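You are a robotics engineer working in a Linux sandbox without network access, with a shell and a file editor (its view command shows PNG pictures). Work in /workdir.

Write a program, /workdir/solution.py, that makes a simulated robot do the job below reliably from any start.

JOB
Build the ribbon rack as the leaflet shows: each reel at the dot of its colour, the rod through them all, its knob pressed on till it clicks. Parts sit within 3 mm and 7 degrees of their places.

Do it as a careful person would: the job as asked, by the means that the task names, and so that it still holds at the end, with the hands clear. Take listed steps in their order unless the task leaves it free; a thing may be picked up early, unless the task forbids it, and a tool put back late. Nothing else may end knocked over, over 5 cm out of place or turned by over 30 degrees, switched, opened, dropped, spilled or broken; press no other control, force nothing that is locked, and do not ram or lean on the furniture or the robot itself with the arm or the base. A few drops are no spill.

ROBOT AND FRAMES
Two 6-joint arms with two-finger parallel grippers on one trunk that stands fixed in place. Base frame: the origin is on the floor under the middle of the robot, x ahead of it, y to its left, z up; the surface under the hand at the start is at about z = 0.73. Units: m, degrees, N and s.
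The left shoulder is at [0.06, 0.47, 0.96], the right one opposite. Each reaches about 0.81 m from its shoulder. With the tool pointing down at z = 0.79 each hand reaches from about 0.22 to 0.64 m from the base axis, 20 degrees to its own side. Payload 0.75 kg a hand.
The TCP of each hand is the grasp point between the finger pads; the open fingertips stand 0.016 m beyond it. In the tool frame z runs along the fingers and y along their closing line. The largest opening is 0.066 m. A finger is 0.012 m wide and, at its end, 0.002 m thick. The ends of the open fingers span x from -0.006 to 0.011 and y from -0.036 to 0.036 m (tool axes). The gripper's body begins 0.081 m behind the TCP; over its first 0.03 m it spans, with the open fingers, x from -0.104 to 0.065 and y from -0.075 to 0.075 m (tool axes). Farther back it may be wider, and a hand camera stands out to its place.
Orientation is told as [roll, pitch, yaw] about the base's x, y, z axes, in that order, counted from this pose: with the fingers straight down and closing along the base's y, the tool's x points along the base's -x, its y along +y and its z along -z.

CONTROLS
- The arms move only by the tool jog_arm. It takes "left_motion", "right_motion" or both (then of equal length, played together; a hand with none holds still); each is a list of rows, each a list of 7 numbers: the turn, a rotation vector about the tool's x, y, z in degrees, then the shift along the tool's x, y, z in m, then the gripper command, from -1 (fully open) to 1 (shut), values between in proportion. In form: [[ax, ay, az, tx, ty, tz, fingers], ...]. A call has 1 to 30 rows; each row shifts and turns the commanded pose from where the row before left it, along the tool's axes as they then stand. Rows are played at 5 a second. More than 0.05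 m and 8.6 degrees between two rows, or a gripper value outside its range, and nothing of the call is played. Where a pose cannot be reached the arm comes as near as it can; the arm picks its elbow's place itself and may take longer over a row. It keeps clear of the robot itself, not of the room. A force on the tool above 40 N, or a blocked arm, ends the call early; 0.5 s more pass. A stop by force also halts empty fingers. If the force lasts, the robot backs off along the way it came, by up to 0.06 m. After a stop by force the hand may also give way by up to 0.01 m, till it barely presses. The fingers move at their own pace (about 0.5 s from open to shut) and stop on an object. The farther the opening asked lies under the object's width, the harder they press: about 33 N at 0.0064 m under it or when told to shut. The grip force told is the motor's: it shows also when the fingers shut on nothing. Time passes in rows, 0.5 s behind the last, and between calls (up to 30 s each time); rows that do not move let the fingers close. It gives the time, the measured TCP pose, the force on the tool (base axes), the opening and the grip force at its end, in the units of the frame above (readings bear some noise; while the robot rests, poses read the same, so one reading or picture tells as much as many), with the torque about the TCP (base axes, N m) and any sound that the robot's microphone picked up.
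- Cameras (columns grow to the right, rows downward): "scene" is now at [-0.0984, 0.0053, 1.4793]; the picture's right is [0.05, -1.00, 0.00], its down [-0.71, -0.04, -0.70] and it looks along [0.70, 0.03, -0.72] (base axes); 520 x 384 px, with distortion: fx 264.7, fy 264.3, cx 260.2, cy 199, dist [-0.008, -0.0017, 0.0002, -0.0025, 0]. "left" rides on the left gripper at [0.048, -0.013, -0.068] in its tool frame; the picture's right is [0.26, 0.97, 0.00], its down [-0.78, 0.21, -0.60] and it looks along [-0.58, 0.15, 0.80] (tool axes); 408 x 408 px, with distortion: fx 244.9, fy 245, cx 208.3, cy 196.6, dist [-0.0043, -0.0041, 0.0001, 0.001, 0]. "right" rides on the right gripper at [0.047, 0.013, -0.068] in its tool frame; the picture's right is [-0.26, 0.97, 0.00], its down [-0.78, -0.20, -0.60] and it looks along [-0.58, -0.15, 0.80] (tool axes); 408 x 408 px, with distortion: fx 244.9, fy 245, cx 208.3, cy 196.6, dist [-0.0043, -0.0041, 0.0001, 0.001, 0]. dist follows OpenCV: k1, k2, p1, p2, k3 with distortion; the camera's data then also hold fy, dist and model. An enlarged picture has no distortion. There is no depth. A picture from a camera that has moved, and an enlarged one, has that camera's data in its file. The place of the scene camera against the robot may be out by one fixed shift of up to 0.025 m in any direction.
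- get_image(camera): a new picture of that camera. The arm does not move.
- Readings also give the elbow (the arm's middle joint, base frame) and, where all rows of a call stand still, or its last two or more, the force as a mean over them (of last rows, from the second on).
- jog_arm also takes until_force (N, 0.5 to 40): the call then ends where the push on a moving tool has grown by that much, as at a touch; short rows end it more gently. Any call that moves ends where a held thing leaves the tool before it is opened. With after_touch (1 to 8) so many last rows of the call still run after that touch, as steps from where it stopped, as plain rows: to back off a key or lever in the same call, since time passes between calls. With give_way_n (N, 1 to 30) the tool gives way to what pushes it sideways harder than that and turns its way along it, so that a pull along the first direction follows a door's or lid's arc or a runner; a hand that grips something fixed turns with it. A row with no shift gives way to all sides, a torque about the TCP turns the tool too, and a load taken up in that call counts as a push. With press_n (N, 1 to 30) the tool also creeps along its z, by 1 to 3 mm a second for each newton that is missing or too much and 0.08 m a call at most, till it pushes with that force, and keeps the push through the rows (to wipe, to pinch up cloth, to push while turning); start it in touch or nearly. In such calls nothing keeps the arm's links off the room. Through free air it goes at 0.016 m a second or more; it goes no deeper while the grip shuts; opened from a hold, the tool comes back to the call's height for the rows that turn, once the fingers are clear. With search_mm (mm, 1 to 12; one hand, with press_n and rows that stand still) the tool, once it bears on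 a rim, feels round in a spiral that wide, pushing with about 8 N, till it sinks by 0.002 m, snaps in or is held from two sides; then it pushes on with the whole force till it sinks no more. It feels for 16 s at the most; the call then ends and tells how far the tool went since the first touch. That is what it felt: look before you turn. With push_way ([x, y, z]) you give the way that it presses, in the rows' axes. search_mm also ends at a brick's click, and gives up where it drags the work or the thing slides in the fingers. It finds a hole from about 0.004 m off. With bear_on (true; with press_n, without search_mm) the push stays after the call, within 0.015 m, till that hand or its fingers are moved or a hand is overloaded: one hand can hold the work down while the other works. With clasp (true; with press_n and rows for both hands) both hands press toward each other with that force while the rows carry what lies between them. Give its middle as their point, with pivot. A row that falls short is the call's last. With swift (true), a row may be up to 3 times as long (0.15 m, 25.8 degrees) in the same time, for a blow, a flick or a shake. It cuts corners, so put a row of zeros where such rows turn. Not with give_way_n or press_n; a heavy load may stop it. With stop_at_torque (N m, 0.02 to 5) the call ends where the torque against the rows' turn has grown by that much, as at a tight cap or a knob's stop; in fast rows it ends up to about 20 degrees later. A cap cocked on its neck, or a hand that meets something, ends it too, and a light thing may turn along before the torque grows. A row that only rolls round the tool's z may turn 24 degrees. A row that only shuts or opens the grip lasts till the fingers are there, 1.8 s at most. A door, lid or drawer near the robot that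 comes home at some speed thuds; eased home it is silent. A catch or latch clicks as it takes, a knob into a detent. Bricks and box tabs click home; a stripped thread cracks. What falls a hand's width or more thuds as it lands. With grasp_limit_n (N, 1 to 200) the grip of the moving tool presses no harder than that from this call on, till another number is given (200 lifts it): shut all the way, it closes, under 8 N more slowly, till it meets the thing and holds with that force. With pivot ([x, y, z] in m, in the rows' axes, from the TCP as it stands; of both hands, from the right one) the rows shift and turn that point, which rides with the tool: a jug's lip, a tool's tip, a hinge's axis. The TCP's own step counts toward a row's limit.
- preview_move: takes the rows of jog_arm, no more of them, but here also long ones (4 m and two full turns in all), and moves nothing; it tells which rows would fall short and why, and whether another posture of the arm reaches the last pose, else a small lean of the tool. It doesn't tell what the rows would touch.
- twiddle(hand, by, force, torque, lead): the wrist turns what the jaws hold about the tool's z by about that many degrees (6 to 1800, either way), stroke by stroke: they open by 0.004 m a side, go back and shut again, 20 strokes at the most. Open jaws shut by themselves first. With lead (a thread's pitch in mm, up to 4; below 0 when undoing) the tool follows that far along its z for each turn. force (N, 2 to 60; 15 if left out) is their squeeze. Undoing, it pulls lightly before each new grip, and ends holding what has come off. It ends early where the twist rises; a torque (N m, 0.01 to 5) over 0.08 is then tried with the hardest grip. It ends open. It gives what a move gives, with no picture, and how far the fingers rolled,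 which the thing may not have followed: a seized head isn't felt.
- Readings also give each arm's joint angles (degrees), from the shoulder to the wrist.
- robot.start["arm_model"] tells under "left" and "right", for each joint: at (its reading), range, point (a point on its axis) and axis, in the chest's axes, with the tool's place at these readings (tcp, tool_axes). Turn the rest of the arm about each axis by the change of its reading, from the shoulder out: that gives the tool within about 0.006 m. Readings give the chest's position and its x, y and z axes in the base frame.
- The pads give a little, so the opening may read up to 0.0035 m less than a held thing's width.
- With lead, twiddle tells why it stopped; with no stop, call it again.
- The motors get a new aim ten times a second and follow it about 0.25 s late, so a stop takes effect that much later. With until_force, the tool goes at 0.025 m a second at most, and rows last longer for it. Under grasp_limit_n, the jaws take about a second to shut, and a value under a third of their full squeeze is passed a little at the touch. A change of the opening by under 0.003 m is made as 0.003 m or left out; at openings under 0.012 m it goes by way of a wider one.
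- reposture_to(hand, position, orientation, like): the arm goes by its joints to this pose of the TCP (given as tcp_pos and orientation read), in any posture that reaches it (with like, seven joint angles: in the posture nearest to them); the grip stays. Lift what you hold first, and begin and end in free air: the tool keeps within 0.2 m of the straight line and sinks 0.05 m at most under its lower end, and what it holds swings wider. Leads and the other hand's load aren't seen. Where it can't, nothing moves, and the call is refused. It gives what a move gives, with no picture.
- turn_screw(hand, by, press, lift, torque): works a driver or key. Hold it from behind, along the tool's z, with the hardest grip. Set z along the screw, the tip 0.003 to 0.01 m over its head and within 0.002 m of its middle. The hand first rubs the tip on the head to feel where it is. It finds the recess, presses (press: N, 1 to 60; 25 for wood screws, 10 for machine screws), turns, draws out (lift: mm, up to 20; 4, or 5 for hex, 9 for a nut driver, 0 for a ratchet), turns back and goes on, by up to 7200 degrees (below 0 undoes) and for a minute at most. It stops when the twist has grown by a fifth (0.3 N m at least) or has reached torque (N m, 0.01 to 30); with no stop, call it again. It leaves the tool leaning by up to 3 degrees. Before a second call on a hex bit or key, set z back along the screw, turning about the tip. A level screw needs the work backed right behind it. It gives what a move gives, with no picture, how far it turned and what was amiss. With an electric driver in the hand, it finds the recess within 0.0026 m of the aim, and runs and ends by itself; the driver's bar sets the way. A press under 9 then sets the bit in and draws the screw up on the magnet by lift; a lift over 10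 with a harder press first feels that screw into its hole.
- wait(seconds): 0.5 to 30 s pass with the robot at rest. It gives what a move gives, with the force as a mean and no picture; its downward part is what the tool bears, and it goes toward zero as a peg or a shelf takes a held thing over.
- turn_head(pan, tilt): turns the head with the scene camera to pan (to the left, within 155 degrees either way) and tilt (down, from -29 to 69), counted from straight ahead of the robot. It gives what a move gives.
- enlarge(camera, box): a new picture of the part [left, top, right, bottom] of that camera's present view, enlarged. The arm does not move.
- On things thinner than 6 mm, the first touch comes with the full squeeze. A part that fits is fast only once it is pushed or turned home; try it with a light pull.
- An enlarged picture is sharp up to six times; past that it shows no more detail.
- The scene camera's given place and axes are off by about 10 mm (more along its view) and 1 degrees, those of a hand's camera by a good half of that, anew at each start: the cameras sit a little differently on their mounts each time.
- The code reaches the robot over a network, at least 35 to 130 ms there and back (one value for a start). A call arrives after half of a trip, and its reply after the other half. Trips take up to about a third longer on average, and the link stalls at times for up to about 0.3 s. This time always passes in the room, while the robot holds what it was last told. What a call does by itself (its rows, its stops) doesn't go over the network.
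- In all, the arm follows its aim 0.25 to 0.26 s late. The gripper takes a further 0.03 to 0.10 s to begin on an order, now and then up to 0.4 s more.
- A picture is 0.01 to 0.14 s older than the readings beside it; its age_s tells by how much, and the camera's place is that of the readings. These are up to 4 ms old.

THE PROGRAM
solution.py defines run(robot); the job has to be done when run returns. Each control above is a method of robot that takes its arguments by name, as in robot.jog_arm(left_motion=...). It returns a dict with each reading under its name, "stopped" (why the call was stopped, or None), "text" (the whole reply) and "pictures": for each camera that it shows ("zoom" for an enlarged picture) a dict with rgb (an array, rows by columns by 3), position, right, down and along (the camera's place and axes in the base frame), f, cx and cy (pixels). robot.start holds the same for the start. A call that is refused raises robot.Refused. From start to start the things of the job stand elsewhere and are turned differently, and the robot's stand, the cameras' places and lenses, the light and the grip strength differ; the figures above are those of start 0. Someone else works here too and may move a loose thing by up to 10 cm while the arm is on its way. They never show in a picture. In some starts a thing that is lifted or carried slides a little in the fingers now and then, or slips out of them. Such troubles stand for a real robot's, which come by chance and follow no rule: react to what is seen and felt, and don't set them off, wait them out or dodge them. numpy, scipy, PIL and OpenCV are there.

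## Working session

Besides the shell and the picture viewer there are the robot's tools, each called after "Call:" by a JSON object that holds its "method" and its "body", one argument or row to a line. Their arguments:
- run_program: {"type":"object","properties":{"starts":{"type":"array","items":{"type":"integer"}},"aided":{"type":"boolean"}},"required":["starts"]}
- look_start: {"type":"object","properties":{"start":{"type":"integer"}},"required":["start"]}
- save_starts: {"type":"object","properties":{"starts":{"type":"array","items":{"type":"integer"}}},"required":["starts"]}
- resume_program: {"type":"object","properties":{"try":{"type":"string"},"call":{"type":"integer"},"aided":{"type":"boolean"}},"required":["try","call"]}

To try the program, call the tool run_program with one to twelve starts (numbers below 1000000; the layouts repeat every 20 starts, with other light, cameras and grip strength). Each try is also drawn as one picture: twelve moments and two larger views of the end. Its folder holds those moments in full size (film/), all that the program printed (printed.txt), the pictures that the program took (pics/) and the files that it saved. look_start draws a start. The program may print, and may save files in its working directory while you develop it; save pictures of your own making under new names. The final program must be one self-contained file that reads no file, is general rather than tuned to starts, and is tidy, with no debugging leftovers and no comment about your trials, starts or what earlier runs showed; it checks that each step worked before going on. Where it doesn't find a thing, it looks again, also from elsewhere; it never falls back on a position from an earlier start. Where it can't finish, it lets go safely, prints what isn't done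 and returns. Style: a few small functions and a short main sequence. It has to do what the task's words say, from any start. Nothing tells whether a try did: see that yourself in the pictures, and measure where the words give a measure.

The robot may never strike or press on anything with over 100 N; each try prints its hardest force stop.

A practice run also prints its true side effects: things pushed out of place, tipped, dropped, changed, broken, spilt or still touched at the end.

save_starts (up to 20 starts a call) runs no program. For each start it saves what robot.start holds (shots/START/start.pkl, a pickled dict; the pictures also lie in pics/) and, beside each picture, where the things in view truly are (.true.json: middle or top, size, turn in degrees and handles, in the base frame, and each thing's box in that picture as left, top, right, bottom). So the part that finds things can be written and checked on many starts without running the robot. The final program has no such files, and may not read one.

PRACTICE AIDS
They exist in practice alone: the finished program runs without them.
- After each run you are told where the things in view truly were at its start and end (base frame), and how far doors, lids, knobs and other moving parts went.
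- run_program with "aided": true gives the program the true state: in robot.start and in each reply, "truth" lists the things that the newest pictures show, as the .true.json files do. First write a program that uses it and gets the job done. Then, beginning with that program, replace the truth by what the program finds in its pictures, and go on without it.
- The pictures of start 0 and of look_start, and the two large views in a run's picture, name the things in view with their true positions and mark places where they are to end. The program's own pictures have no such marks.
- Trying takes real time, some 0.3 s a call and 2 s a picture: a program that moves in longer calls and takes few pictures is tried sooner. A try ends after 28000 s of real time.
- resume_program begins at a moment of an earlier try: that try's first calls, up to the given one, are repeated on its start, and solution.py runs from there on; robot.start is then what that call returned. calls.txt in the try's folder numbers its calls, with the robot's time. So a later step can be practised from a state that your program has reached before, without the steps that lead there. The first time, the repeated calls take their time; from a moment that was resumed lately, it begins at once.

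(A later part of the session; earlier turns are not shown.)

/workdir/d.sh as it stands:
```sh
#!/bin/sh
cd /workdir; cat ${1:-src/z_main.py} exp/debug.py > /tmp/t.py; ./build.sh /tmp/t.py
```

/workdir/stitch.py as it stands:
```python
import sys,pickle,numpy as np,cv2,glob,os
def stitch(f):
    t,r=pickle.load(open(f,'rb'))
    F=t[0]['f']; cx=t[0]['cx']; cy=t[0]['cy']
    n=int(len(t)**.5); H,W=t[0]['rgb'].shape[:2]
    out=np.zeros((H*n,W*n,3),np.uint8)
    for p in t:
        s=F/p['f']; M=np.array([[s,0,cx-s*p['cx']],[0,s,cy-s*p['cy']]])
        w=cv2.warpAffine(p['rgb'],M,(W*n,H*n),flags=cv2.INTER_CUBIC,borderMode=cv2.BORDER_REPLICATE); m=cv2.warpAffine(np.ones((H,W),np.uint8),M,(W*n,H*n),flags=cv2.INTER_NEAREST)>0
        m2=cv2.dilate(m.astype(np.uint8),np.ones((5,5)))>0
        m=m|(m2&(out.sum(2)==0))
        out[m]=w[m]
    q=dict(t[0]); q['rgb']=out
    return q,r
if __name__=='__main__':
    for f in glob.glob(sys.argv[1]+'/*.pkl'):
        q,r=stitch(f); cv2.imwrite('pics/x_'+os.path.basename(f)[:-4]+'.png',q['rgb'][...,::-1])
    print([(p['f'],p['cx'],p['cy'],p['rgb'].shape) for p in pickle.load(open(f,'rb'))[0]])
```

```bash
cd /workdir && cat src/z_main.py; ls src; ls; ls exp
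```

```text
# ---------------------------------------------------------------- the job

Step = namedtuple('Step', 'part goal stops')


def survey(bench):
    """Finds the mat and the base, and learns how the cameras sit and how the arms' readings err."""
    if not bench.find_mat():
        travel_both(bench, {arm: post((330, arm.side * 480, 1020), 0, 10) for arm in bench.arms})
        if not bench.find_mat():
            raise Stuck('the mat was not found')
    bench.find_base()
    for arm in bench.arms:
        views, calibrated = [arm.camera.first], False
        for (x, y, z), heading, tilt in (((-20, 200, 170), 0, 10), ((40, 330, 160), -90, 20), ((-40, 300, 170), -40, 20)):
            travel(bench, arm, bench.kit.mat.world @ post((x, arm.side * y, z), arm.side * heading, tilt))
            if not calibrated:
                views.append(arm.camera.view())
                calibrated = bench.calibrate(arm, views)
            bench.look(arm)
    locate_base(bench)


def colour_costs(bench, spots, middle):
    """For each spot, which is a list of solids, how unlike each paint it looks."""
    costs, seen = np.zeros((len(spots), len(PAINTS))), np.zeros(len(spots))
    for x, y, heading in ((-110, 0, 0), (-70, 50, -30), (-70, -50, 30), (-140, 30, 0), (-30, 90, -60)):
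        travel(bench, bench.left, post(middle + (x, y, 150), heading, 10))
        bench.look(bench.left, {bench.kit.base: SLIDING}, [(bench.head, middle, 300)])
        for sighting in (Sighting(view, bench.bodies) for view in bench.views):
            for k, spot in enumerate(spots):
                shows = binary_erosion(np.isin(sighting.solid, [id(solid) for solid in spot]))
                costs[k] += np.minimum(sighting.unlike[shows], 0.7).sum(0)
                seen[k] += shows.sum()
        if seen.min() > 8:
            break
    if (seen <= 8).sum() > len(spots) // 6:
        raise Stuck('the colours could not be seen')
    return costs / np.maximum(seen, 8)[:, None]


def share_colours(costs):
    return [COLOURS[k] for k in linear_sum_assignment(costs[:, COLOURS])[1]]


def match_reels(bench):
    """Returns the reels in the order of the dots that have their colours, and whether the base is turned round."""
    kit = bench.kit
    ribbons = [[solid for solid in reel.solids if solid.paint == DOT] for reel in kit.reels]
    colours = share_colours(colour_costs(bench, ribbons, np.mean([reel.world[:3, 3] for reel in kit.reels], 0)))
    for ribbon, colour in zip(ribbons, colours):
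        for solid in ribbon:
            solid.paint = colour
    dots = [solid for solid in kit.base.solids if solid.paint == DOT]
    costs = colour_costs(bench, [[dot] for dot in dots], carry(kit.base.world, BASE_TOP * Z))
    row = (costs[:, WOOD] - costs[:, COLOURS].min(1)).reshape(6, 2).sum(0).argmax()
    for dot, blank, colour in zip(dots[row::2], dots[1 - row::2], share_colours(costs[row::2])):
        dot.paint, blank.paint = colour, WOOD
    return [kit.reels[colours.index(dot.paint)] for dot in dots[row::2]], row == 1


def leaflet(kit, reels, turned_round):
    """The leaflet's steps in three stages; each stage locks in the parts of the one before."""
    slots = [kit.on_base(0, slot_y(k), SLOT_FLOOR) for k in (6, 0, 5, 4, 3, 2, 1)]
    bays = [kit.on_base(0, slot_y(k + 0.5), AXLE) for k in range(6)]
    standing = [Step(plate, slot, slots) for plate, slot in zip(kit.ends + kit.dividers, slots)]
    standing += [Step(reel, bay, bays) for reel, bay in zip(reels, bays)]
    rests = [Body('place', (), kit.mat, kit.rod.local @ turned(Z, turn)) for turn in (0, 180)]
    rod = Step(kit.rod, kit.on_base(0, -1, AXLE - 1, 180 * turned_round), rests)
    knob = Step(kit.knob, kit.on_base(0, 116, AXLE - 1, 180 * turned_round), [])
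    return standing, [rod], [knob] + [Step(rail, kit.on_base(x, 0, 48), []) for rail, x in zip(kit.rails, (50, -50))]


def open_steps(steps):
    return [step for step in steps if not getattr(step.part, 'clicked', step.part.sits(step.goal))]


def advance(bench, step):
    """Brings a part one leg nearer to its goal."""
    others = [part for part in bench.kit.parts if part is not step.part]
    stops = [stop for stop in step.stops if not any(part.sits(stop, 8, 180) for part in others)]
    way = plan(bench, step.part, step.goal, stops)
    take(bench, step.part, way)
    put(bench, way.arm, way.place)


def inspect(bench, parts):
    """Looks over the rack from both sides and from above; raises Missing for a part that is not in it."""
    base, before = bench.kit.base, [part.local for part in parts]
    rise(bench)
    travel_both(bench, {arm: base.world @ post((-110, arm.side * 190, 150), -arm.side * 60, 15) for arm in bench.arms})
    bench.check(bench.right, {base: SLIDING})
    closely = [(camera, carry(base.world, (0, 0, AXLE)), 300) for camera in (bench.head, bench.right.camera)]
    bench.check(bench.left, {base: SLIDING, **dict.fromkeys(parts, RESTING)}, closely)
    restore(parts, before)


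def work(bench, steps):
    """Works at the first open step till none is left, and makes good what goes wrong on the way."""
    effort, trouble = Counter(), None
    while max(effort.values(), default=0) < 24:
        part = next((step.part for step in open_steps(steps)), None)
        effort[part] += 1
        try:
            recover(bench)
            if not open_steps(steps):
                return inspect(bench, [step.part for step in steps])
            draw_base(bench)
            advance(bench, open_steps(steps)[0])
        except Missing as missing:
            bench.lost.append(missing.thing)
            trouble = f'the {missing} keeps going astray'
        except Stuck as stuck:
            effort[part] += 5
            trouble = stuck
    raise Stuck(trouble)


def withdraw(bench):
    """Puts down whatever is still held and takes the hands clear."""
    for arm in bench.arms:
        with suppress(Stuck, Missing):
            if arm.held:
                set_aside(bench, arm)
    with suppress(Stuck, Missing):
        rise(bench)
        step_aside(bench)


def run(robot):
    bench, stages = Bench(robot), []
    try:
        survey(bench)
        stages = leaflet(bench.kit, *match_reels(bench))
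        for steps in stages:
            work(bench, steps)
    except Stuck as trouble:
        left = Counter(step.part.name for steps in stages for step in open_steps(steps))
        print(f'Stopped: {trouble}. Not in place:', ', '.join(f'{n} x {name}' for name, n in left.items()) or 'not known')
    withdraw(bench)
a_head.py
b_shapes.py
c_kit.py
d_vision.py
e_arm.py
f_eyes.py
g_plan.py
h_moves.py
z_main.py
Cr.pkl
F.json
P.json
__pycache__
build.sh
calib.py
calib2.py
calib3.py
cams.pkl
d.sh
dev.py
drop.sh
e1.pkl
ed.py
exp
kin0.py
mats.pkl
mont.py
pics
r.sh
runs
shots
solution.py
src
src_v1
src_v2
src_v3
start0
stitch.py
sum.sh
t1.py
t10.py
t11.py
t12.py
t13.py
t14.py
t15.py
t16.py
t17.py
t18.py
t19.py
t2.py
t20.py
t21.py
t22.py
t23.py
t24.py
t25.py
t26.py
t27.py
t28.py
t29.py
t3.py
t30.py
t31.py
t4.py
t5.py
t6.py
t7.py
t8.py
t9.py
x.sh
xlib.py
common.py
debug.py
drop.py
e1.py
e2.py
e3.py
e4.py
e5.py
e6.py
e7.py
r0.py
r1.py
r2.py
r3.py
r4.py
r5.py
```

```bash
cd /workdir && cat exp/debug.py sum.sh drop.sh exp/drop.py r.sh exp/r0.py t30.py ed.py; nproc; ls runs | tail -20
```

```text
# ---- debugging wrappers (practice only)
import sys,time,pickle,traceback
PICS=[0]; STATES=open('states.pkl','wb'); JOGS=open('jogs.pkl','wb'); LAST=[None]; FINDS=open('finds.pkl','wb')
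def every(b): return [b.kit.table]+b.kit.things+[x for a in b.arms for x in a.bodies+a.limbs]+[b.head]+[x for a in b.arms for x in (a.camera,a.grasp)]
np.set_printoptions(precision=1,suppress=True,linewidth=220,floatmode='fixed')
SHOT=[0]; CALLS=[0]; LOGF=open('log.txt','w'); T0=time.time()
def log(*a): print(*a,file=LOGF,flush=True)
def shot(name,fit,sc=1.25):
    ims=[]
    for m in fit.marks:
        v=m.view; k=sc*408/max(v.size)
        im=cv2.resize(v.rgb.clip(0,255).astype(np.uint8),None,fx=k,fy=k,interpolation=cv2.INTER_CUBIC)
        px=v.project(m.in_camera()); ok=(m.weight>0.1)&(np.abs(m.misses())<1.2)
        for p,g in zip(px,ok): cv2.circle(im,tuple(np.round(((p+0.5)*k-0.5)*16).astype(int)),13,(0,255,0) if g else (255,0,255),-1,cv2.LINE_AA,4)
        ims.append(cv2.copyMakeBorder(im,0,max(0,510-im.shape[0]),0,0,0)[:510])
    if ims: cv2.imwrite('s%03d_%s.jpg'%(SHOT[0],name),np.hstack(ims)[...,::-1],[cv2.IMWRITE_JPEG_QUALITY,85])
class Counting:
    def __init__(s,r): s.r=r; s.start=r.start; s.Refused=r.Refused
    def __getattr__(s,n):
        def f(**k):
            CALLS[0]+=1; r=getattr(s.r,n)(**k)
            PICS[0]+=len(r.get('pictures',()))
            if r.get('truth'): LAST[0]=r['truth']
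            extra=[l for l in r['text'].split('\n') if n in('jog_arm','wait') and not l.startswith(('t:','left_','right_','chest','head','stops so far','left joints','right joints'))and 'joints allow' not in l]
            if extra and any(e.strip() for e in extra): log('   TEXT',CALLS[0],' | '.join(extra)[:300])
            return r
        return f
_jog=jog
def jog(aims):
    before={a.name:(a.q.copy(),a.aim.copy()) for a in aims}
    r=_jog(aims); who=[sys._getframe(k).f_code.co_name for k in range(1,6) ]
    pickle.dump(dict(c=CALLS[0],t=r['t'],who=who,arms={a.name:dict(q0=before[a.name][0],aim0=before[a.name][1],rows=np.array(v),q=a.q.copy(),mate=a.mate.q.copy(),force=r[a.name+'_wrist_force'],held=a.held and a.held.name,opening=a.opening) for a,v in aims.items()}),JOGS); JOGS.flush()
    if len(aims)==2: log('   both c%d'%CALLS[0],r['left_wrist_force'],r['right_wrist_force'],r.get('heard'),r['stopped'])
    return r
_look=Bench.look
def look(self,arm,free={},*a,**k):
    before={b:b.local.copy() for b in [arm.hand,*free]}
    E=every(self); pre=[b.local.copy() for b in E]; pic=PICS[0]; spread=arm.spread()
    fit=_look(self,arm,free,*a,**k)
    pickle.dump(dict(n=SHOT[0]+1,pic=pic,arm=arm.name,pre=pre,post=[b.local.copy() for b in E],parent=[E.index(b.parent) if b.parent else -1 for b in E],spread=spread,lost=[E.index(b) for b in self.lost],
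        errors=[x.errors.copy() for x in self.arms],free={E.index(b):v for b,v in free.items()},cams=[v.camera.name for v in self.views],paints=[[s.paint for s in b.solids] for b in E],held=[E.index(x.held) if x.held else -1 for x in self.arms]),STATES); STATES.flush()
    SHOT[0]+=1; fr=sys._getframe(1); job=None
    while fr.f_code.co_name in('look','check'):
        if isinstance(fr.f_locals.get('self'),Delivery): job=fr.f_locals['self']
        fr=fr.f_back
    who=fr.f_code.co_name
    s='  s%03d c%d %s %s %.2f'%(SHOT[0],CALLS[0],who,arm.name[0],fit.agreement()[0])
    for b,T in before.items():
        t=twist(inverse(T)@b.local); shown=arm.held if b is arm.grasp else b
        s+=' | %s %.1f/%.1f'%(b.name,np.linalg.norm(t[:3]),np.linalg.norm(t[3:]))
        if b is not arm.hand and shown is not None: s+=' (%.2f %d)'%fit.agreement(shown)
    if job: s+=' miss %s'%np.r_[job.miss(),job.part.miss(job.place)[3:]]
    log(s); shot(who,fit); return fit
Bench.look=look
def traced(name,say,owner=None):
    f=getattr(owner,name) if owner else globals()[name]
    def g(*a,**k):
        try: r=f(*a,**k)
        except (Stuck,Missing) as e:
            log('!!',name,'c%d %ds'%(CALLS[0],time.time()-T0),type(e).__name__,e); raise
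        s=say(r,*a)
        if s is not None: log(name,'c%d %ds'%(CALLS[0],time.time()-T0),s)
        return r
    if owner: setattr(owner,name,g)
    else: globals()[name]=g
def where(p): return '%s %s'%(p.parent.name,twist(p.local))
traced('plan',lambda w,b,p,*a:'%s cost %.1f'%(p.name,w.cost)+' %s tilt %d across %d at %s -> %s'%(w.arm.name,np.degrees(np.arccos(-w.grip.pose[2,2])),w.grip.across,w.grip.pose[:3,3],where(w.place)))
traced('grasp',lambda r,b,p,w:'%s open %.1f grip err %s'%(p.name,w.arm.opening,twist(inverse(p.world@w.turn@w.grip.pose)@w.arm.hand.world)))
traced('put',lambda r,b,a,pl:'%s base %s'%([(p.name,p.miss(pl)) for p in b.kit.parts if p.sits(pl,10,30)],twist(b.kit.base.local)[[0,1,5]]))
traced('colour_costs',lambda r,b,spots,m:' '.join('%s%.2f/%.2f'%(PAINT_NAMES[COLOURS[c[COLOURS].argmin()]][:2],c[COLOURS].min(),c[WOOD]) for c in r))
traced('match_reels',lambda r,b:'%s %s'%([b.kit.reels.index(x) for x in r[0]],r[1]))
traced('draw_base',lambda r,b:None)
traced('find_base',lambda r,b:'%s %s'%(r,twist(b.kit.base.local)[[0,1,5]]),Bench)
traced('find_mat',lambda r,b:'%s %s'%(r,twist(b.kit.mat.local)[[0,1,5]]),Bench)
traced('calibrate',lambda r,b,a,v:'%s %s'%(r,a.camera.local[:3,3]),Bench)
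traced('inspect',lambda r,*a:'ok')
traced('set_aside',lambda r,*a:'ok')
traced('locate_part',lambda r,b,p:'%s %s world middle %s'%(p.name,where(p),carry(p.world,p.middle)))
traced('work',lambda r,*a:'ok')
def truth(name):
    return [(t.get('name'),t.get('middle'),t.get('turn')) for t in LAST[0] or () if name in str(t.get('name'))]
_confirm=confirm
def confirm(bench,part,skin,sightings,poses):
    r=_confirm(bench,part,skin,sightings,poses); T=part.local
    fit=Fit(bench.views,bench.bodies+[part],{part:[.01]*6},[part],(3,)); part.local=T
    SHOT[0]+=1; shot('confirm',fit); log('  s%03d confirm %ds %s (%.2f %d) %s'%(SHOT[0],time.time()-T0,r,*fit.agreement(),where(part)),carry(part.world,part.middle)); pickle.dump(dict(n=SHOT[0],truth=LAST[0],part=every(bench).index(part),ok=r,local=part.local),FINDS); FINDS.flush(); return r
_run=run
def run(robot):
    try: _run(Counting(robot))
    except Exception: log(traceback.format_exc()); raise
    log('END c%d %ds'%(CALLS[0],time.time()-T0))
#!/bin/sh
# compact summary of debug logs
for r in "$@"; do for d in /workdir/runs/$r*; do echo "== $(basename $d)"; cat $d/printed.txt; awk '
/^plan/{pl=pl" "substr($4,1,3)substr($7,1,1); if($0~/-> mat/)pl=pl"m"} /^  s.* attempt /{a++} /^put/{if(a>1)pl=pl"*"a; a=0}
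/^!!|TEXT|^END|^locate|^set_aside|False|Traceback|Error/&&!/^match/{if(pl!="")print "  ",pl; pl=""; k=$1 $2 $5 $6 ($2=="DROP"||$1=="locate_part"?$4 $NF:""); if(++seen[k]<=3||$1=="END")print substr($0,1,150); else skipped++} END{if(skipped)print "(" skipped " repeats)"}' $d/log.txt | uniq | head -${N:-30}; done; done
#!/bin/sh
# usage: drop.sh seed "do list" ["drop list"]
cd /workdir; (cat src/z_main.py; echo "SEED=$1; DO=[$2]; DROPS=[${3:-$2}]"; cat exp/drop.py) > /tmp/u.py; sed -i 's/< 24:/< 12:/' /tmp/u.py; ./d.sh /tmp/u.py

DROPPED=set(); DR=np.random.default_rng(SEED)
_attempt=Delivery.attempt
def attempt(job):
    if job.part not in DROPPED and job.part in TODROP:
        DROPPED.add(job.part); arm=job.arm
        path=clear_path(job.bench,arm,arm.within_reach(job.hand(job.vantage))); k=int(DR.uniform(0,0.95)*len(path))
        if k: arm.follow(path[:k])
        log('!! DROP',job.part.name,'at',carry(job.part.within(job.bench.kit.mat),job.part.middle),'k',k,len(path))
        arm.width=min(arm.opening+12,66); arm.held=None; arm.play([arm.aim]*3); arm.held=job.part; arm.set_fingers(0)
        log('!! still held')
    return _attempt(job)
Delivery.attempt=attempt
def run(robot):
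    global TODROP
    bench=Bench(robot); survey(bench); kit=bench.kit
    steps=sum(leaflet(kit,*match_reels(bench)),[]); TODROP=[steps[k].part for k in DROPS]
    for k in DO:
        try: work(bench,[steps[k]])
        except Stuck as e:
            log('!! GAVE UP',k,e); print('gave up',k,steps[k].part.name,e)
            pass
            for p in bench.lost: p.parent,p.local=kit.mat,pose((0,0,-500))
            bench.lost.clear()
    withdraw(bench)
#!/bin/sh
cd /workdir; cat src/z_main.py exp/r0.py exp/$1.py > /tmp/u.py; ./d.sh /tmp/u.py

def resumed(robot,run,n,call,shut=()):
    import glob
    def load(name):
        f=open(glob.glob(f'/workdir/runs/{run}*/{name}.pkl')[0],'rb'); out=[]
        while True:
            try: out.append(pickle.load(f))
            except EOFError: return out
    b=Bench(robot); E=every(b); s=[s for s in load('states') if s['n']==n][0]
    for x,T,p,ps in zip(E,s['post'],s['parent'],s['paints']):
        if not any(x in a.bodies+a.limbs for a in b.arms): x.local=T.copy(); x.parent=E[p] if p>=0 else None
        for so,q in zip(x.solids,ps): so.paint=q
    for a,e,h in zip(b.arms,s['errors'],s['held']):
        a.errors=e.copy(); a.doubt=np.diag([.1,.1,.1,.2,.2,.3,1,1,.5,.1])**2; a.held=E[h] if h>=0 else None; a.reckon()
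        js=[j['arms'][a.name] for j in load('jogs') if j['c']<=call and a.name in j['arms']]
        if js and np.abs(js[-1]['rows'][-1]-a.q).max()<3: a.aim=js[-1]['rows'][-1].copy()
        a.width=0 if a.held or a.name in shut else a.opening
    return b
def reels_of(kit):
    dots=[s for s in kit.base.solids if s.paint in COLOURS]
    return [[r for r in kit.reels if any(s.paint==d.paint for s in r.solids)][0] for d in dots]
from dev import *
import time
def finds(run):
    f=open(glob.glob(f'runs/{run}*/finds.pkl')[0],'rb'); J=[]
    while True:
        try: J.append(pickle.load(f))
        except EOFError: return J
def test(run,f,show=None):
    b=None; sight=[]; n=f['n']; poses=None; t=time.time()
    for k in (n-2,n-1):
        b,*_=replay(run,k,'post',b); part=every(b)[f['part']]
        if poses is None: skin=part.skin(); poses=part.world[None]
        sight+=[Sighting(v,b.bodies) for v in b.views[1:]]
        poses=likely_poses(part,skin,sight,poses)
    ok=confirm(b,part,skin,sight,poses); T=part.local
    fit=Fit(b.views,b.bodies+[part],{part:[.01]*6},[part],(3,)); part.local=T
    mid=carry(part.world,part.middle); tr=[x for x in f['truth'] or () if part.name in x['name'].split()[-1]]
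    x=min(tr,key=lambda x:np.linalg.norm(np.array(x['centre'])*1000-mid)) if tr else None
    print(run,n,part.name,ok,'%.2f %d'%fit.agreement(),mid.round(0),'y axis',part.world[:3,1].round(2),'truth',x and (x['centre'],x['yaw'],x['tilt']),'%.0fs'%(time.time()-t),flush=True)
    return [cv2.resize(overlay(m,2),None,fx=.5,fy=.5,interpolation=cv2.INTER_AREA) for m in fit.marks]
if __name__=='__main__':
    ims=[]
    for f in finds(sys.argv[1]):
        if len(sys.argv)<3 or str(f['n']) in sys.argv[2:]: ims+=(test(sys.argv[1],f)+[np.zeros((9,9,3),np.uint8)]*4)[:4]
    save('pics/m1.png',ims,4)
def sub(p,*pairs):
    p='/workdir/'+p; s=open(p).read()
    for a,b in zip(pairs[::2],pairs[1::2]):
        assert s.count(a)==1,(p,a,s.count(a)); s=s.replace(a,b)
    open(p,'w').write(s)
def swap(p,start,end,new):
    p='/workdir/'+p; s=open(p).read(); i=s.index(start); j=s.index(end,i+1) if end else len(s)
    open(p,'w').write(s[:i]+new+s[j:])
2
016_start4
017_start4
018_start2
019_start2
020_start2
021_start2
022_start2
023_start2
024_start2
025_start2
026_start5
026_start6
026_start7
027_start5
028_start5
029_start21
030_start26
031_start23
031_start41
032_start61
```

```bash
cd /workdir && ./d.sh && tail -3 solution.py && cat dev.py
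```

```text
    try: _run(Counting(robot))
    except Exception: log(traceback.format_exc()); raise
    log('END c%d %ds'%(CALLS[0],time.time()-T0))
import sys,pickle,glob,os
for f in sorted(glob.glob('/workdir/src/[a-z]_*.py')): exec(compile(open(f).read(),f,'exec'))
from stitch import stitch
def campose(p):
    T=np.eye(4); R=np.c_[p['right'],p['down'],p['along']]; u,_,v=np.linalg.svd(R); T[:3,:3]=u@v; T[:3,3]=np.array(p['position'])*1000; return T
def overlay(m,sc=1,found=True):
    im=cv2.resize(m.view.rgb.astype(np.uint8),None,fx=sc,fy=sc,interpolation=cv2.INTER_CUBIC)
    px=m.view.project(m.in_camera())
    ok=(m.weight>0.1)&(np.abs(m.misses())<1.2) if hasattr(m,'found') else np.ones(len(px),bool)
    for p,g in zip(px,ok):
        cv2.circle(im,tuple(np.round(((p+0.5)*sc-0.5)*16).astype(int)),14,(0,255,0) if g else (255,0,255),-1,cv2.LINE_AA,4)
    return im
def save(name,ims,cols=2):
    h=max(i.shape[0] for i in ims); w=max(i.shape[1] for i in ims); rows=(len(ims)+cols-1)//cols
    M=np.zeros((h*rows,w*cols,3),np.uint8)
    for k,i in enumerate(ims): M[(k//cols)*h:(k//cols)*h+i.shape[0],(k%cols)*w:(k%cols)*w+i.shape[1]]=i
    cv2.imwrite(name,M[...,::-1])
np.set_printoptions(precision=2,suppress=True,linewidth=170)
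def plot(series,w=520,h=170,title=''):
    """series: list of (x,y,colour,line)"""
    im=np.full((h,w,3),255,np.uint8)
    xs=np.concatenate([np.asarray(s[0],float) for s in series]); ys=np.concatenate([np.asarray(s[1],float) for s in series])
    x0,x1,y0,y1=np.nanmin(xs),np.nanmax(xs),np.nanmin(ys),np.nanmax(ys)
    P=lambda x,y:(int(45+(x-x0)/(x1-x0+1e-9)*(w-55)),int(h-18-(y-y0)/(y1-y0+1e-9)*(h-28)))
    if y0<0<y1: cv2.line(im,P(x0,0),P(x1,0),(200,200,200))
    if x0<0<x1: cv2.line(im,P(0,y0),P(0,y1),(200,200,200))
    for x,y,c,l in series:
        p=[P(a,b) for a,b in zip(x,y) if np.isfinite(b)]
        if l: cv2.polylines(im,[np.array(p)],False,c,1,cv2.LINE_AA)
        else:
            for q in p: cv2.circle(im,q,2,c,-1)
    for t,q in (('%.2f'%y1,(0,12)),('%.2f'%y0,(0,h-18)),('%.1f'%x0,(45,h-3)),('%.1f'%x1,(w-45,h-3)),(title,(w//2,12))): cv2.putText(im,t,q,0,0.38,(0,0,0))
    cv2.rectangle(im,(0,0),(w-1,h-1),(180,180,180)); return im
import json,re
def loadpic(f):
    j=json.load(open(f[:-4]+'.json')); j['rgb']=cv2.imread(f)[...,::-1].copy(); return j
class Fake:
    def __init__(s,n=0): s.start=pickle.load(open('/workdir/shots/%d/start.pkl'%n,'rb'))
    def enlarge(s,camera,box):
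        p=s.start['pictures'][camera]; v=View(p,None); k=408/(box[2]-box[0])
        rgb=cv2.resize(v.rgb[box[1]:box[3],box[0]:box[2]],(408,408),interpolation=cv2.INTER_CUBIC).clip(0,255)
        return dict(pictures=dict(zoom=dict(rgb=rgb,f=v.f*k,cx=(p['cx']-box[0]+0.5)*k-0.5,cy=(p['cy']-box[1]+0.5)*k-0.5)))
    def wait(s,**k): return s.start
    def get_image(s,camera): return s.start
def every(b): return [b.kit.table]+b.kit.things+[x for a in b.arms for x in a.bodies+a.limbs]+[b.head]+[x for a in b.arms for x in (a.camera,a.grasp)]
OLD='unknown mat wood slot white brown steel black hole dot red pink yellow green blue purple'.split()
@cache
def states(run):
    f=open(glob.glob(f'/workdir/runs/{run}*/states.pkl')[0],'rb'); out={}
    while True:
        try: s=pickle.load(f); out[s['n']]=s
        except EOFError: return out
def replay(run,n,when='pre',b=None):
    s=states(run)[n]; b=b or Bench(Fake()); E=every(b); old=len(E)!=len(s['pre'])
    if old: E.remove(b.kit.holders)
    else:
        b.lost=[E[k] for k in s['lost']]
        for a,e in zip(b.arms,s['errors']): a.errors=e.copy()
    for x,T,p,ps in zip(E,s[when],s['parent'],s['paints']):
        x.local=T.copy(); x.parent=E[p] if p>=0 else None
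        if len(ps)==len(x.solids):
            for so,q in zip(x.solids,ps): so.paint=PAINT_NAMES.index(OLD[q]) if old else q
    for a,h in zip(b.arms,s['held']): a.held=E[h] if h>=0 else None
    fs=sorted(glob.glob(glob.glob(f'/workdir/runs/{run}*')[0]+'/pics/*.png'),key=lambda f:int(re.findall(r'\d+',os.path.basename(f))[0]))
    first=[k for k,f in enumerate(fs[:8]) if 'left' in f and 'right' in fs[k+1] and 'scene' in fs[k+2]][0]
    cams={c.name:c for c in (b.head,b.left.camera,b.right.camera)}
    b.views=[View(loadpic(fs[first+s['pic']+k]),cams[c]) for k,c in enumerate(s['cams'])]
    return b,(b.left if s['arm']=='left' else b.right),{E[k]:v for k,v in s['free'].items()},s
```

Call:
{"method": "run_program", "body": {
  "starts": [81]
}}

```text
start 81: the program ran to its end; ended at 1376 s after 1072 calls; force stops 0; side effects: none; picture: runs/033_start81/film.png
truly, at the start (base frame, m): ribbon rack base middle [0.501, 0.017, 0.759], turned 76.0 degrees; rack end middle [0.346, -0.265, 0.766], turned -90.0 degrees; rack end middle [0.346, -0.355, 0.766], turned -90.0 degrees; rack divider middle [0.511, -0.214, 0.766], turned -90.0 degrees; rack divider middle [0.511, -0.262, 0.766], turned -90.0 degrees; rack divider middle [0.511, -0.31, 0.766], turned -90.0 degrees; rack divider middle [0.511, -0.358, 0.766], turned -90.0 degrees; rack divider middle [0.511, -0.406, 0.766], turned -90.0 degrees; ribbon reel middle [0.373, 0.291, 0.767], turned 0.0 degrees; ribbon reel middle [0.498, 0.216, 0.767], turned 0.0 degrees; ribbon reel middle [0.372, 0.366, 0.767], turned 0.0 degrees; ribbon reel middle [0.497, 0.366, 0.767], turned 0.0 degrees; ribbon reel middle [0.373, 0.216, 0.767], turned 0.0 degrees; ribbon reel middle [0.498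, 0.291, 0.767], turned 0.0 degrees; reel rod middle [0.364, -0.015, 0.755], turned -180.0 degrees; guide rail middle [0.317, -0.015, 0.75], turned -90.0 degrees
truly, at the end (base frame, m): ribbon rack base middle [0.464, -0.007, 0.759], turned 90.0 degrees; rack end middle [0.464, 0.095, 0.786], turned -91.0 degrees; rack end middle [0.464, -0.109, 0.786], turned -90.0 degrees; rack divider middle [0.464, 0.061, 0.786], turned -90.0 degrees; rack divider middle [0.464, 0.027, 0.786], turned -90.0 degrees; rack divider middle [0.464, -0.007, 0.786], turned -90.0 degrees; rack divider middle [0.464, -0.041, 0.786], turned -90.0 degrees; rack divider middle [0.464, -0.075, 0.786], turned -90.0 degrees; ribbon reel middle [0.465, -0.093, 0.799], turned 0.0 degrees; ribbon reel middle [0.463, -0.06, 0.799], turned 0.0 degrees; ribbon reel middle [0.465, -0.024, 0.799], turned -180.0 degrees; ribbon reel middle [0.463, 0.01, 0.799], turned 0.0 degrees; ribbon reel middle [0.465, 0.044, 0.799], turned 0.0 degrees; ribbon reel middle [0.464, 0.078, 0.799], turned 0.0 degrees; reel rod middle [0.465, -0.006, 0.798], turned -180.0 degrees; guide rail middle [0.515, -0.007, 0.787], turned -90.0 degrees
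```

```bash
cd /workdir && ./sum.sh 033; tail -60 runs/033_start81/log.txt | cut -c1-220
```

```text
== 033_start81
    endr endl endr divr divl divr divr divr divr reel reel*2 reel reel*2 reel reel rodrm
!! put c717 1138s Stuck the rod would not go into its place
   *5
set_aside c736 1165s ok
    rodrm
   TEXT 751 stopped in row 4 (right hand): the held thing left the tool; the commanded pose is now the measured one
!! put c751 1190s Missing rod
locate_part c762 1213s rod mat [  -0.3 -307.2    7.6 -177.7   -6.8   16.6] world middle [ 410.0 -319.7  746.6]
    rodrm rodl knolm knolm knor
   TEXT 971 heard: snap
    rair rair
END c1072 1805s
put c897 1487s [('knob', array([ 1.5,  0.1, -0.2,  0.3, -0.2, -0.0]))] base [49.1  7.2 -0.3]
plan c897 1488s knob cost 9.2 left tilt 54 across 22 at [-0.0 10.0  9.8] -> mat [-50.0   0.0  11.1  90.0   0.0   0.0]
  s212 c901 grasp r 0.81 | hand 0.7/0.1 | base 0.6/0.1 (0.97 111)
  s213 c902 grasp l 0.99 | hand 0.7/0.3 | knob 0.5/0.2 (0.89 35) | base 0.0/0.0 (0.00 0)
  s214 c904 grasp l 0.99 | hand 0.4/0.0 | knob 0.2/0.2 (0.89 38) | base 0.0/0.0 (0.00 0)
grasp c907 1503s knob open 20.8 grip err [-0.5 -0.2 -0.1 -0.0 -0.2 -0.1]
  s215 c908 take l 0.97 | hand 0.8/0.6 | knob 0.5/0.2 (0.86 43) | base 0.0/0.0 (0.00 0)
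  s216 c915 attempt l 0.89 | hand 1.6/0.3 | grasp 0.6/0.2 (0.88 69) | base 0.2/0.0 (1.00 272) miss [ 0.3  4.8 39.2  1.4 -0.2  0.3]
  s217 c918 lower_on_mat l 0.94 | hand 0.4/0.2 | grasp 0.1/0.1 (0.93 84) | base 0.7/0.0 (1.00 205) miss [ 0.5  1.3 13.3  0.8 -0.1  0.3]
  s218 c924 lower_on_mat l 0.90 | hand 0.4/0.1 | grasp 0.1/0.2 (0.91 76) | base 0.2/0.0 (1.00 202) miss [ 0.6 -1.5 -0.0 -0.1 -0.2  0.4]
  s219 c928 put l 0.94 | hand 0.7/0.2 | knob 0.2/0.5 (0.95 84) | base 0.1/0.0 (1.00 204)
put c928 1538s [('knob', array([ 0.8, -0.0,  1.5, -0.1, -0.3, -0.1]))] base [49.4  7.7 -0.2]
plan c928 1538s knob cost 3.5 right tilt 54 across 22 at [-0.0 10.0  9.8] -> base [  -0.0 -116.0   59.0    0.0    0.0  180.0]
  s220 c932 grasp l 0.90 | hand 0.4/0.1 | base 0.7/0.0 (0.99 113)
  s221 c933 grasp r 0.91 | hand 1.6/0.6 | knob 0.1/0.1 (0.97 36) | base 0.4/0.0 (0.96 130)
  s222 c935 grasp r 0.99 | hand 0.3/0.1 | knob 0.1/0.1 (0.97 40) | base 0.0/0.0 (0.99 113)
grasp c940 1556s knob open 20.8 grip err [ 0.9 -0.7  0.8  0.2 -0.0  0.5]
  s223 c941 take r 0.95 | hand 0.2/0.2 | knob 1.0/0.1 (0.72 43) | base 0.1/0.0 (1.00 107)
  s224 c948 attempt r 0.83 | hand 1.0/0.1 | grasp 0.2/0.5 (0.71 78) | base 0.1/0.1 (0.97 198) miss [ 1.4 37.6 19.0 -1.2 -0.9  0.3]
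  s225 c950 grasp l 0.82 | hand 0.5/0.1 | rod 0.5/0.3 (0.00 0) | base 0.9/0.1 (0.95 60)
  s226 c952 grasp l 0.82 | hand 0.5/0.1 | rod 0.1/0.1 (0.00 0) | base 0.4/0.0 (0.95 65)
grasp c956 1589s rod open 20.8 grip err [-0.5  0.7  1.0 -0.1 -0.0 -0.1]
  s227 c960 press_on_knob r 0.83 | hand 0.3/0.1 | grasp 0.2/0.8 (0.73 63) | base 0.6/0.1 (0.98 273) miss [ 2.2 20.2  1.4  0.2 -0.4  0.2]
  s228 c968 press_on_knob r 0.81 | hand 0.4/0.1 | grasp 0.0/0.2 (0.53 58) | base 0.0/0.0 (0.98 244) miss [-0.6  3.1  0.1 -0.0  0.4 -0.3]
   both c969 [-1.5, 15.3, 3.4] [-2.7, -16.4, 1.3] None None
   both c970 [-1.9, 1.8, 2.8] [-2.8, -1.8, 3.7] None None
   TEXT 971 heard: snap
   both c971 [-1.9, 20.4, 1.4] [-2.3, -20.7, 2.2] snap None
   both c972 [-1.6, 0.8, 3.1] [-1.0, -1.6, 2.6] None None
  s229 c978 put r 0.82 | hand 0.4/0.1 | knob 0.3/0.2 (0.95 43) | base 0.2/0.1 (1.00 128)
put c978 1656s [('knob', array([-1.1,  1.0, -0.0, -0.1,  0.1, -0.1]))] base [49.5  6.4 -0.2]
plan c978 1657s rail cost 5.8 right tilt 14 across 12 at [  -0.0 -105.9   14.0] -> base [50.0  0.0 48.0  0.0  0.0  0.0]
  s230 c981 grasp l 0.90 | hand 0.7/0.1 | base 0.5/0.0 (0.97 103)
  s231 c982 grasp r 0.88 | hand 1.3/0.2 | rail 0.7/0.5 (1.00 90) | base 0.3/0.0 (0.90 86)
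  s232 c984 grasp r 0.92 | hand 0.4/0.1 | rail 0.6/0.4 (0.98 86) | base 0.1/0.0 (1.00 57)
grasp c989 1672s rail open 11.2 grip err [-1.5  0.1  0.4 -0.0 -0.0 -0.3]
  s233 c990 take r 0.90 | hand 0.2/0.1 | rail 1.3/0.5 (0.98 56) | base 0.1/0.0 (1.00 24)
  s234 c996 attempt r 0.84 | hand 0.9/0.1 | grasp 1.2/0.2 (0.95 228) | base 0.2/0.0 (0.99 204) miss [-0.6 -3.5 51.0 -0.1  0.7 -0.4]
  s235 c999 lower_rail r 0.83 | hand 0.8/0.1 | grasp 0.5/0.9 (0.93 220) | base 0.2/0.0 (0.94 150) miss [ 0.2 -0.6 18.5 -0.1  1.3 -0.1]
  s236 c1007 lower_rail r 0.84 | hand 1.3/0.3 | grasp 0.4/1.1 (0.93 221) | base 0.1/0.0 (0.96 161) miss [ 0.7 -0.9 16.5 -0.2  1.3 -0.0]
  s237 c1014 lower_rail r 0.81 | hand 0.4/0.4 | grasp 0.1/0.9 (0.75 216) | base 0.0/0.0 (0.97 190) miss [ 1.1  1.2  1.5  0.1  0.3 -0.1]
  s238 c1018 put r 0.76 | hand 0.3/0.3 | rail 1.7/1.7 (0.68 256) | base 0.2/0.1 (0.86 118)
put c1018 1730s [('rail', array([ 1.4,  0.9, -0.2,  0.0,  1.9, -0.2]))] base [49.5  6.5 -0.0]
plan c1018 1730s rail cost 4.1 right tilt 14 across 12 at [-0.0 -0.9 14.0] -> base [-50.0   0.0  48.0   0.0   0.0   0.0]
  s239 c1020 grasp l 0.89 | hand 0.1/0.1 | base 0.4/0.1 (0.95 83)
  s240 c1021 grasp r 0.95 | hand 0.6/0.2 | rail 0.6/0.6 (1.00 106) | base 0.1/0.1 (0.94 35)
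  s241 c1023 grasp r 0.96 | hand 0.9/0.1 | rail 0.3/0.1 (0.98 116) | base 0.0/0.0 (1.00 21)
grasp c1033 1746s rail open 10.8 grip err [-1.4 -1.1 -0.5  0.1 -0.3  0.2]
  s242 c1034 take r 0.91 | hand 0.7/0.1 | rail 1.6/0.2 (0.87 94) | base 0.1/0.0 (1.00 4)
  s243 c1040 attempt r 0.84 | hand 0.7/0.1 | grasp 0.3/0.4 (0.85 342) | base 0.1/0.1 (0.97 263) miss [-0.7 -1.4 53.5 -0.2  0.4 -0.6]
  s244 c1043 lower_rail r 0.78 | hand 0.5/0.1 | grasp 0.6/0.4 (0.65 194) | base 0.1/0.1 (0.96 112) miss [ 0.5  0.8 20.8  0.3  0.3 -0.3]
  s245 c1051 lower_rail r 0.77 | hand 0.7/0.1 | grasp 0.4/0.1 (0.63 193) | base 0.0/0.1 (0.78 110) miss [-1.3 -0.4 14.3 -0.1  0.4 -0.1]
  s246 c1058 lower_rail r 0.78 | hand 0.7/0.2 | grasp 0.1/0.2 (0.79 178) | base 0.1/0.0 (0.81 154) miss [ 1.0  1.8 -0.1  0.2  0.1 -0.0]
  s247 c1062 put r 0.77 | hand 0.3/0.4 | rail 0.4/0.5 (0.85 285) | base 0.2/0.0 (0.89 127)
put c1062 1792s [('rail', array([ 1.0,  1.4, -0.1, -0.1,  0.5, -0.1]))] base [49.4  6.6  0.0]
  s248 c1067 inspect r 0.90 | hand 0.7/0.1 | base 0.3/0.2 (0.92 100)
  s249 c1070 inspect l 0.86 | hand 1.3/0.1 | base 0.2/0.0 (0.95 446) | knob 0.4/0.3 (0.83 72) | rail 0.7/0.3 (0.85 172) | rail 0.2/0.2 (0.84 362)
inspect c1070 1802s ok
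work c1070 1802s ok
END c1072 1805s
```

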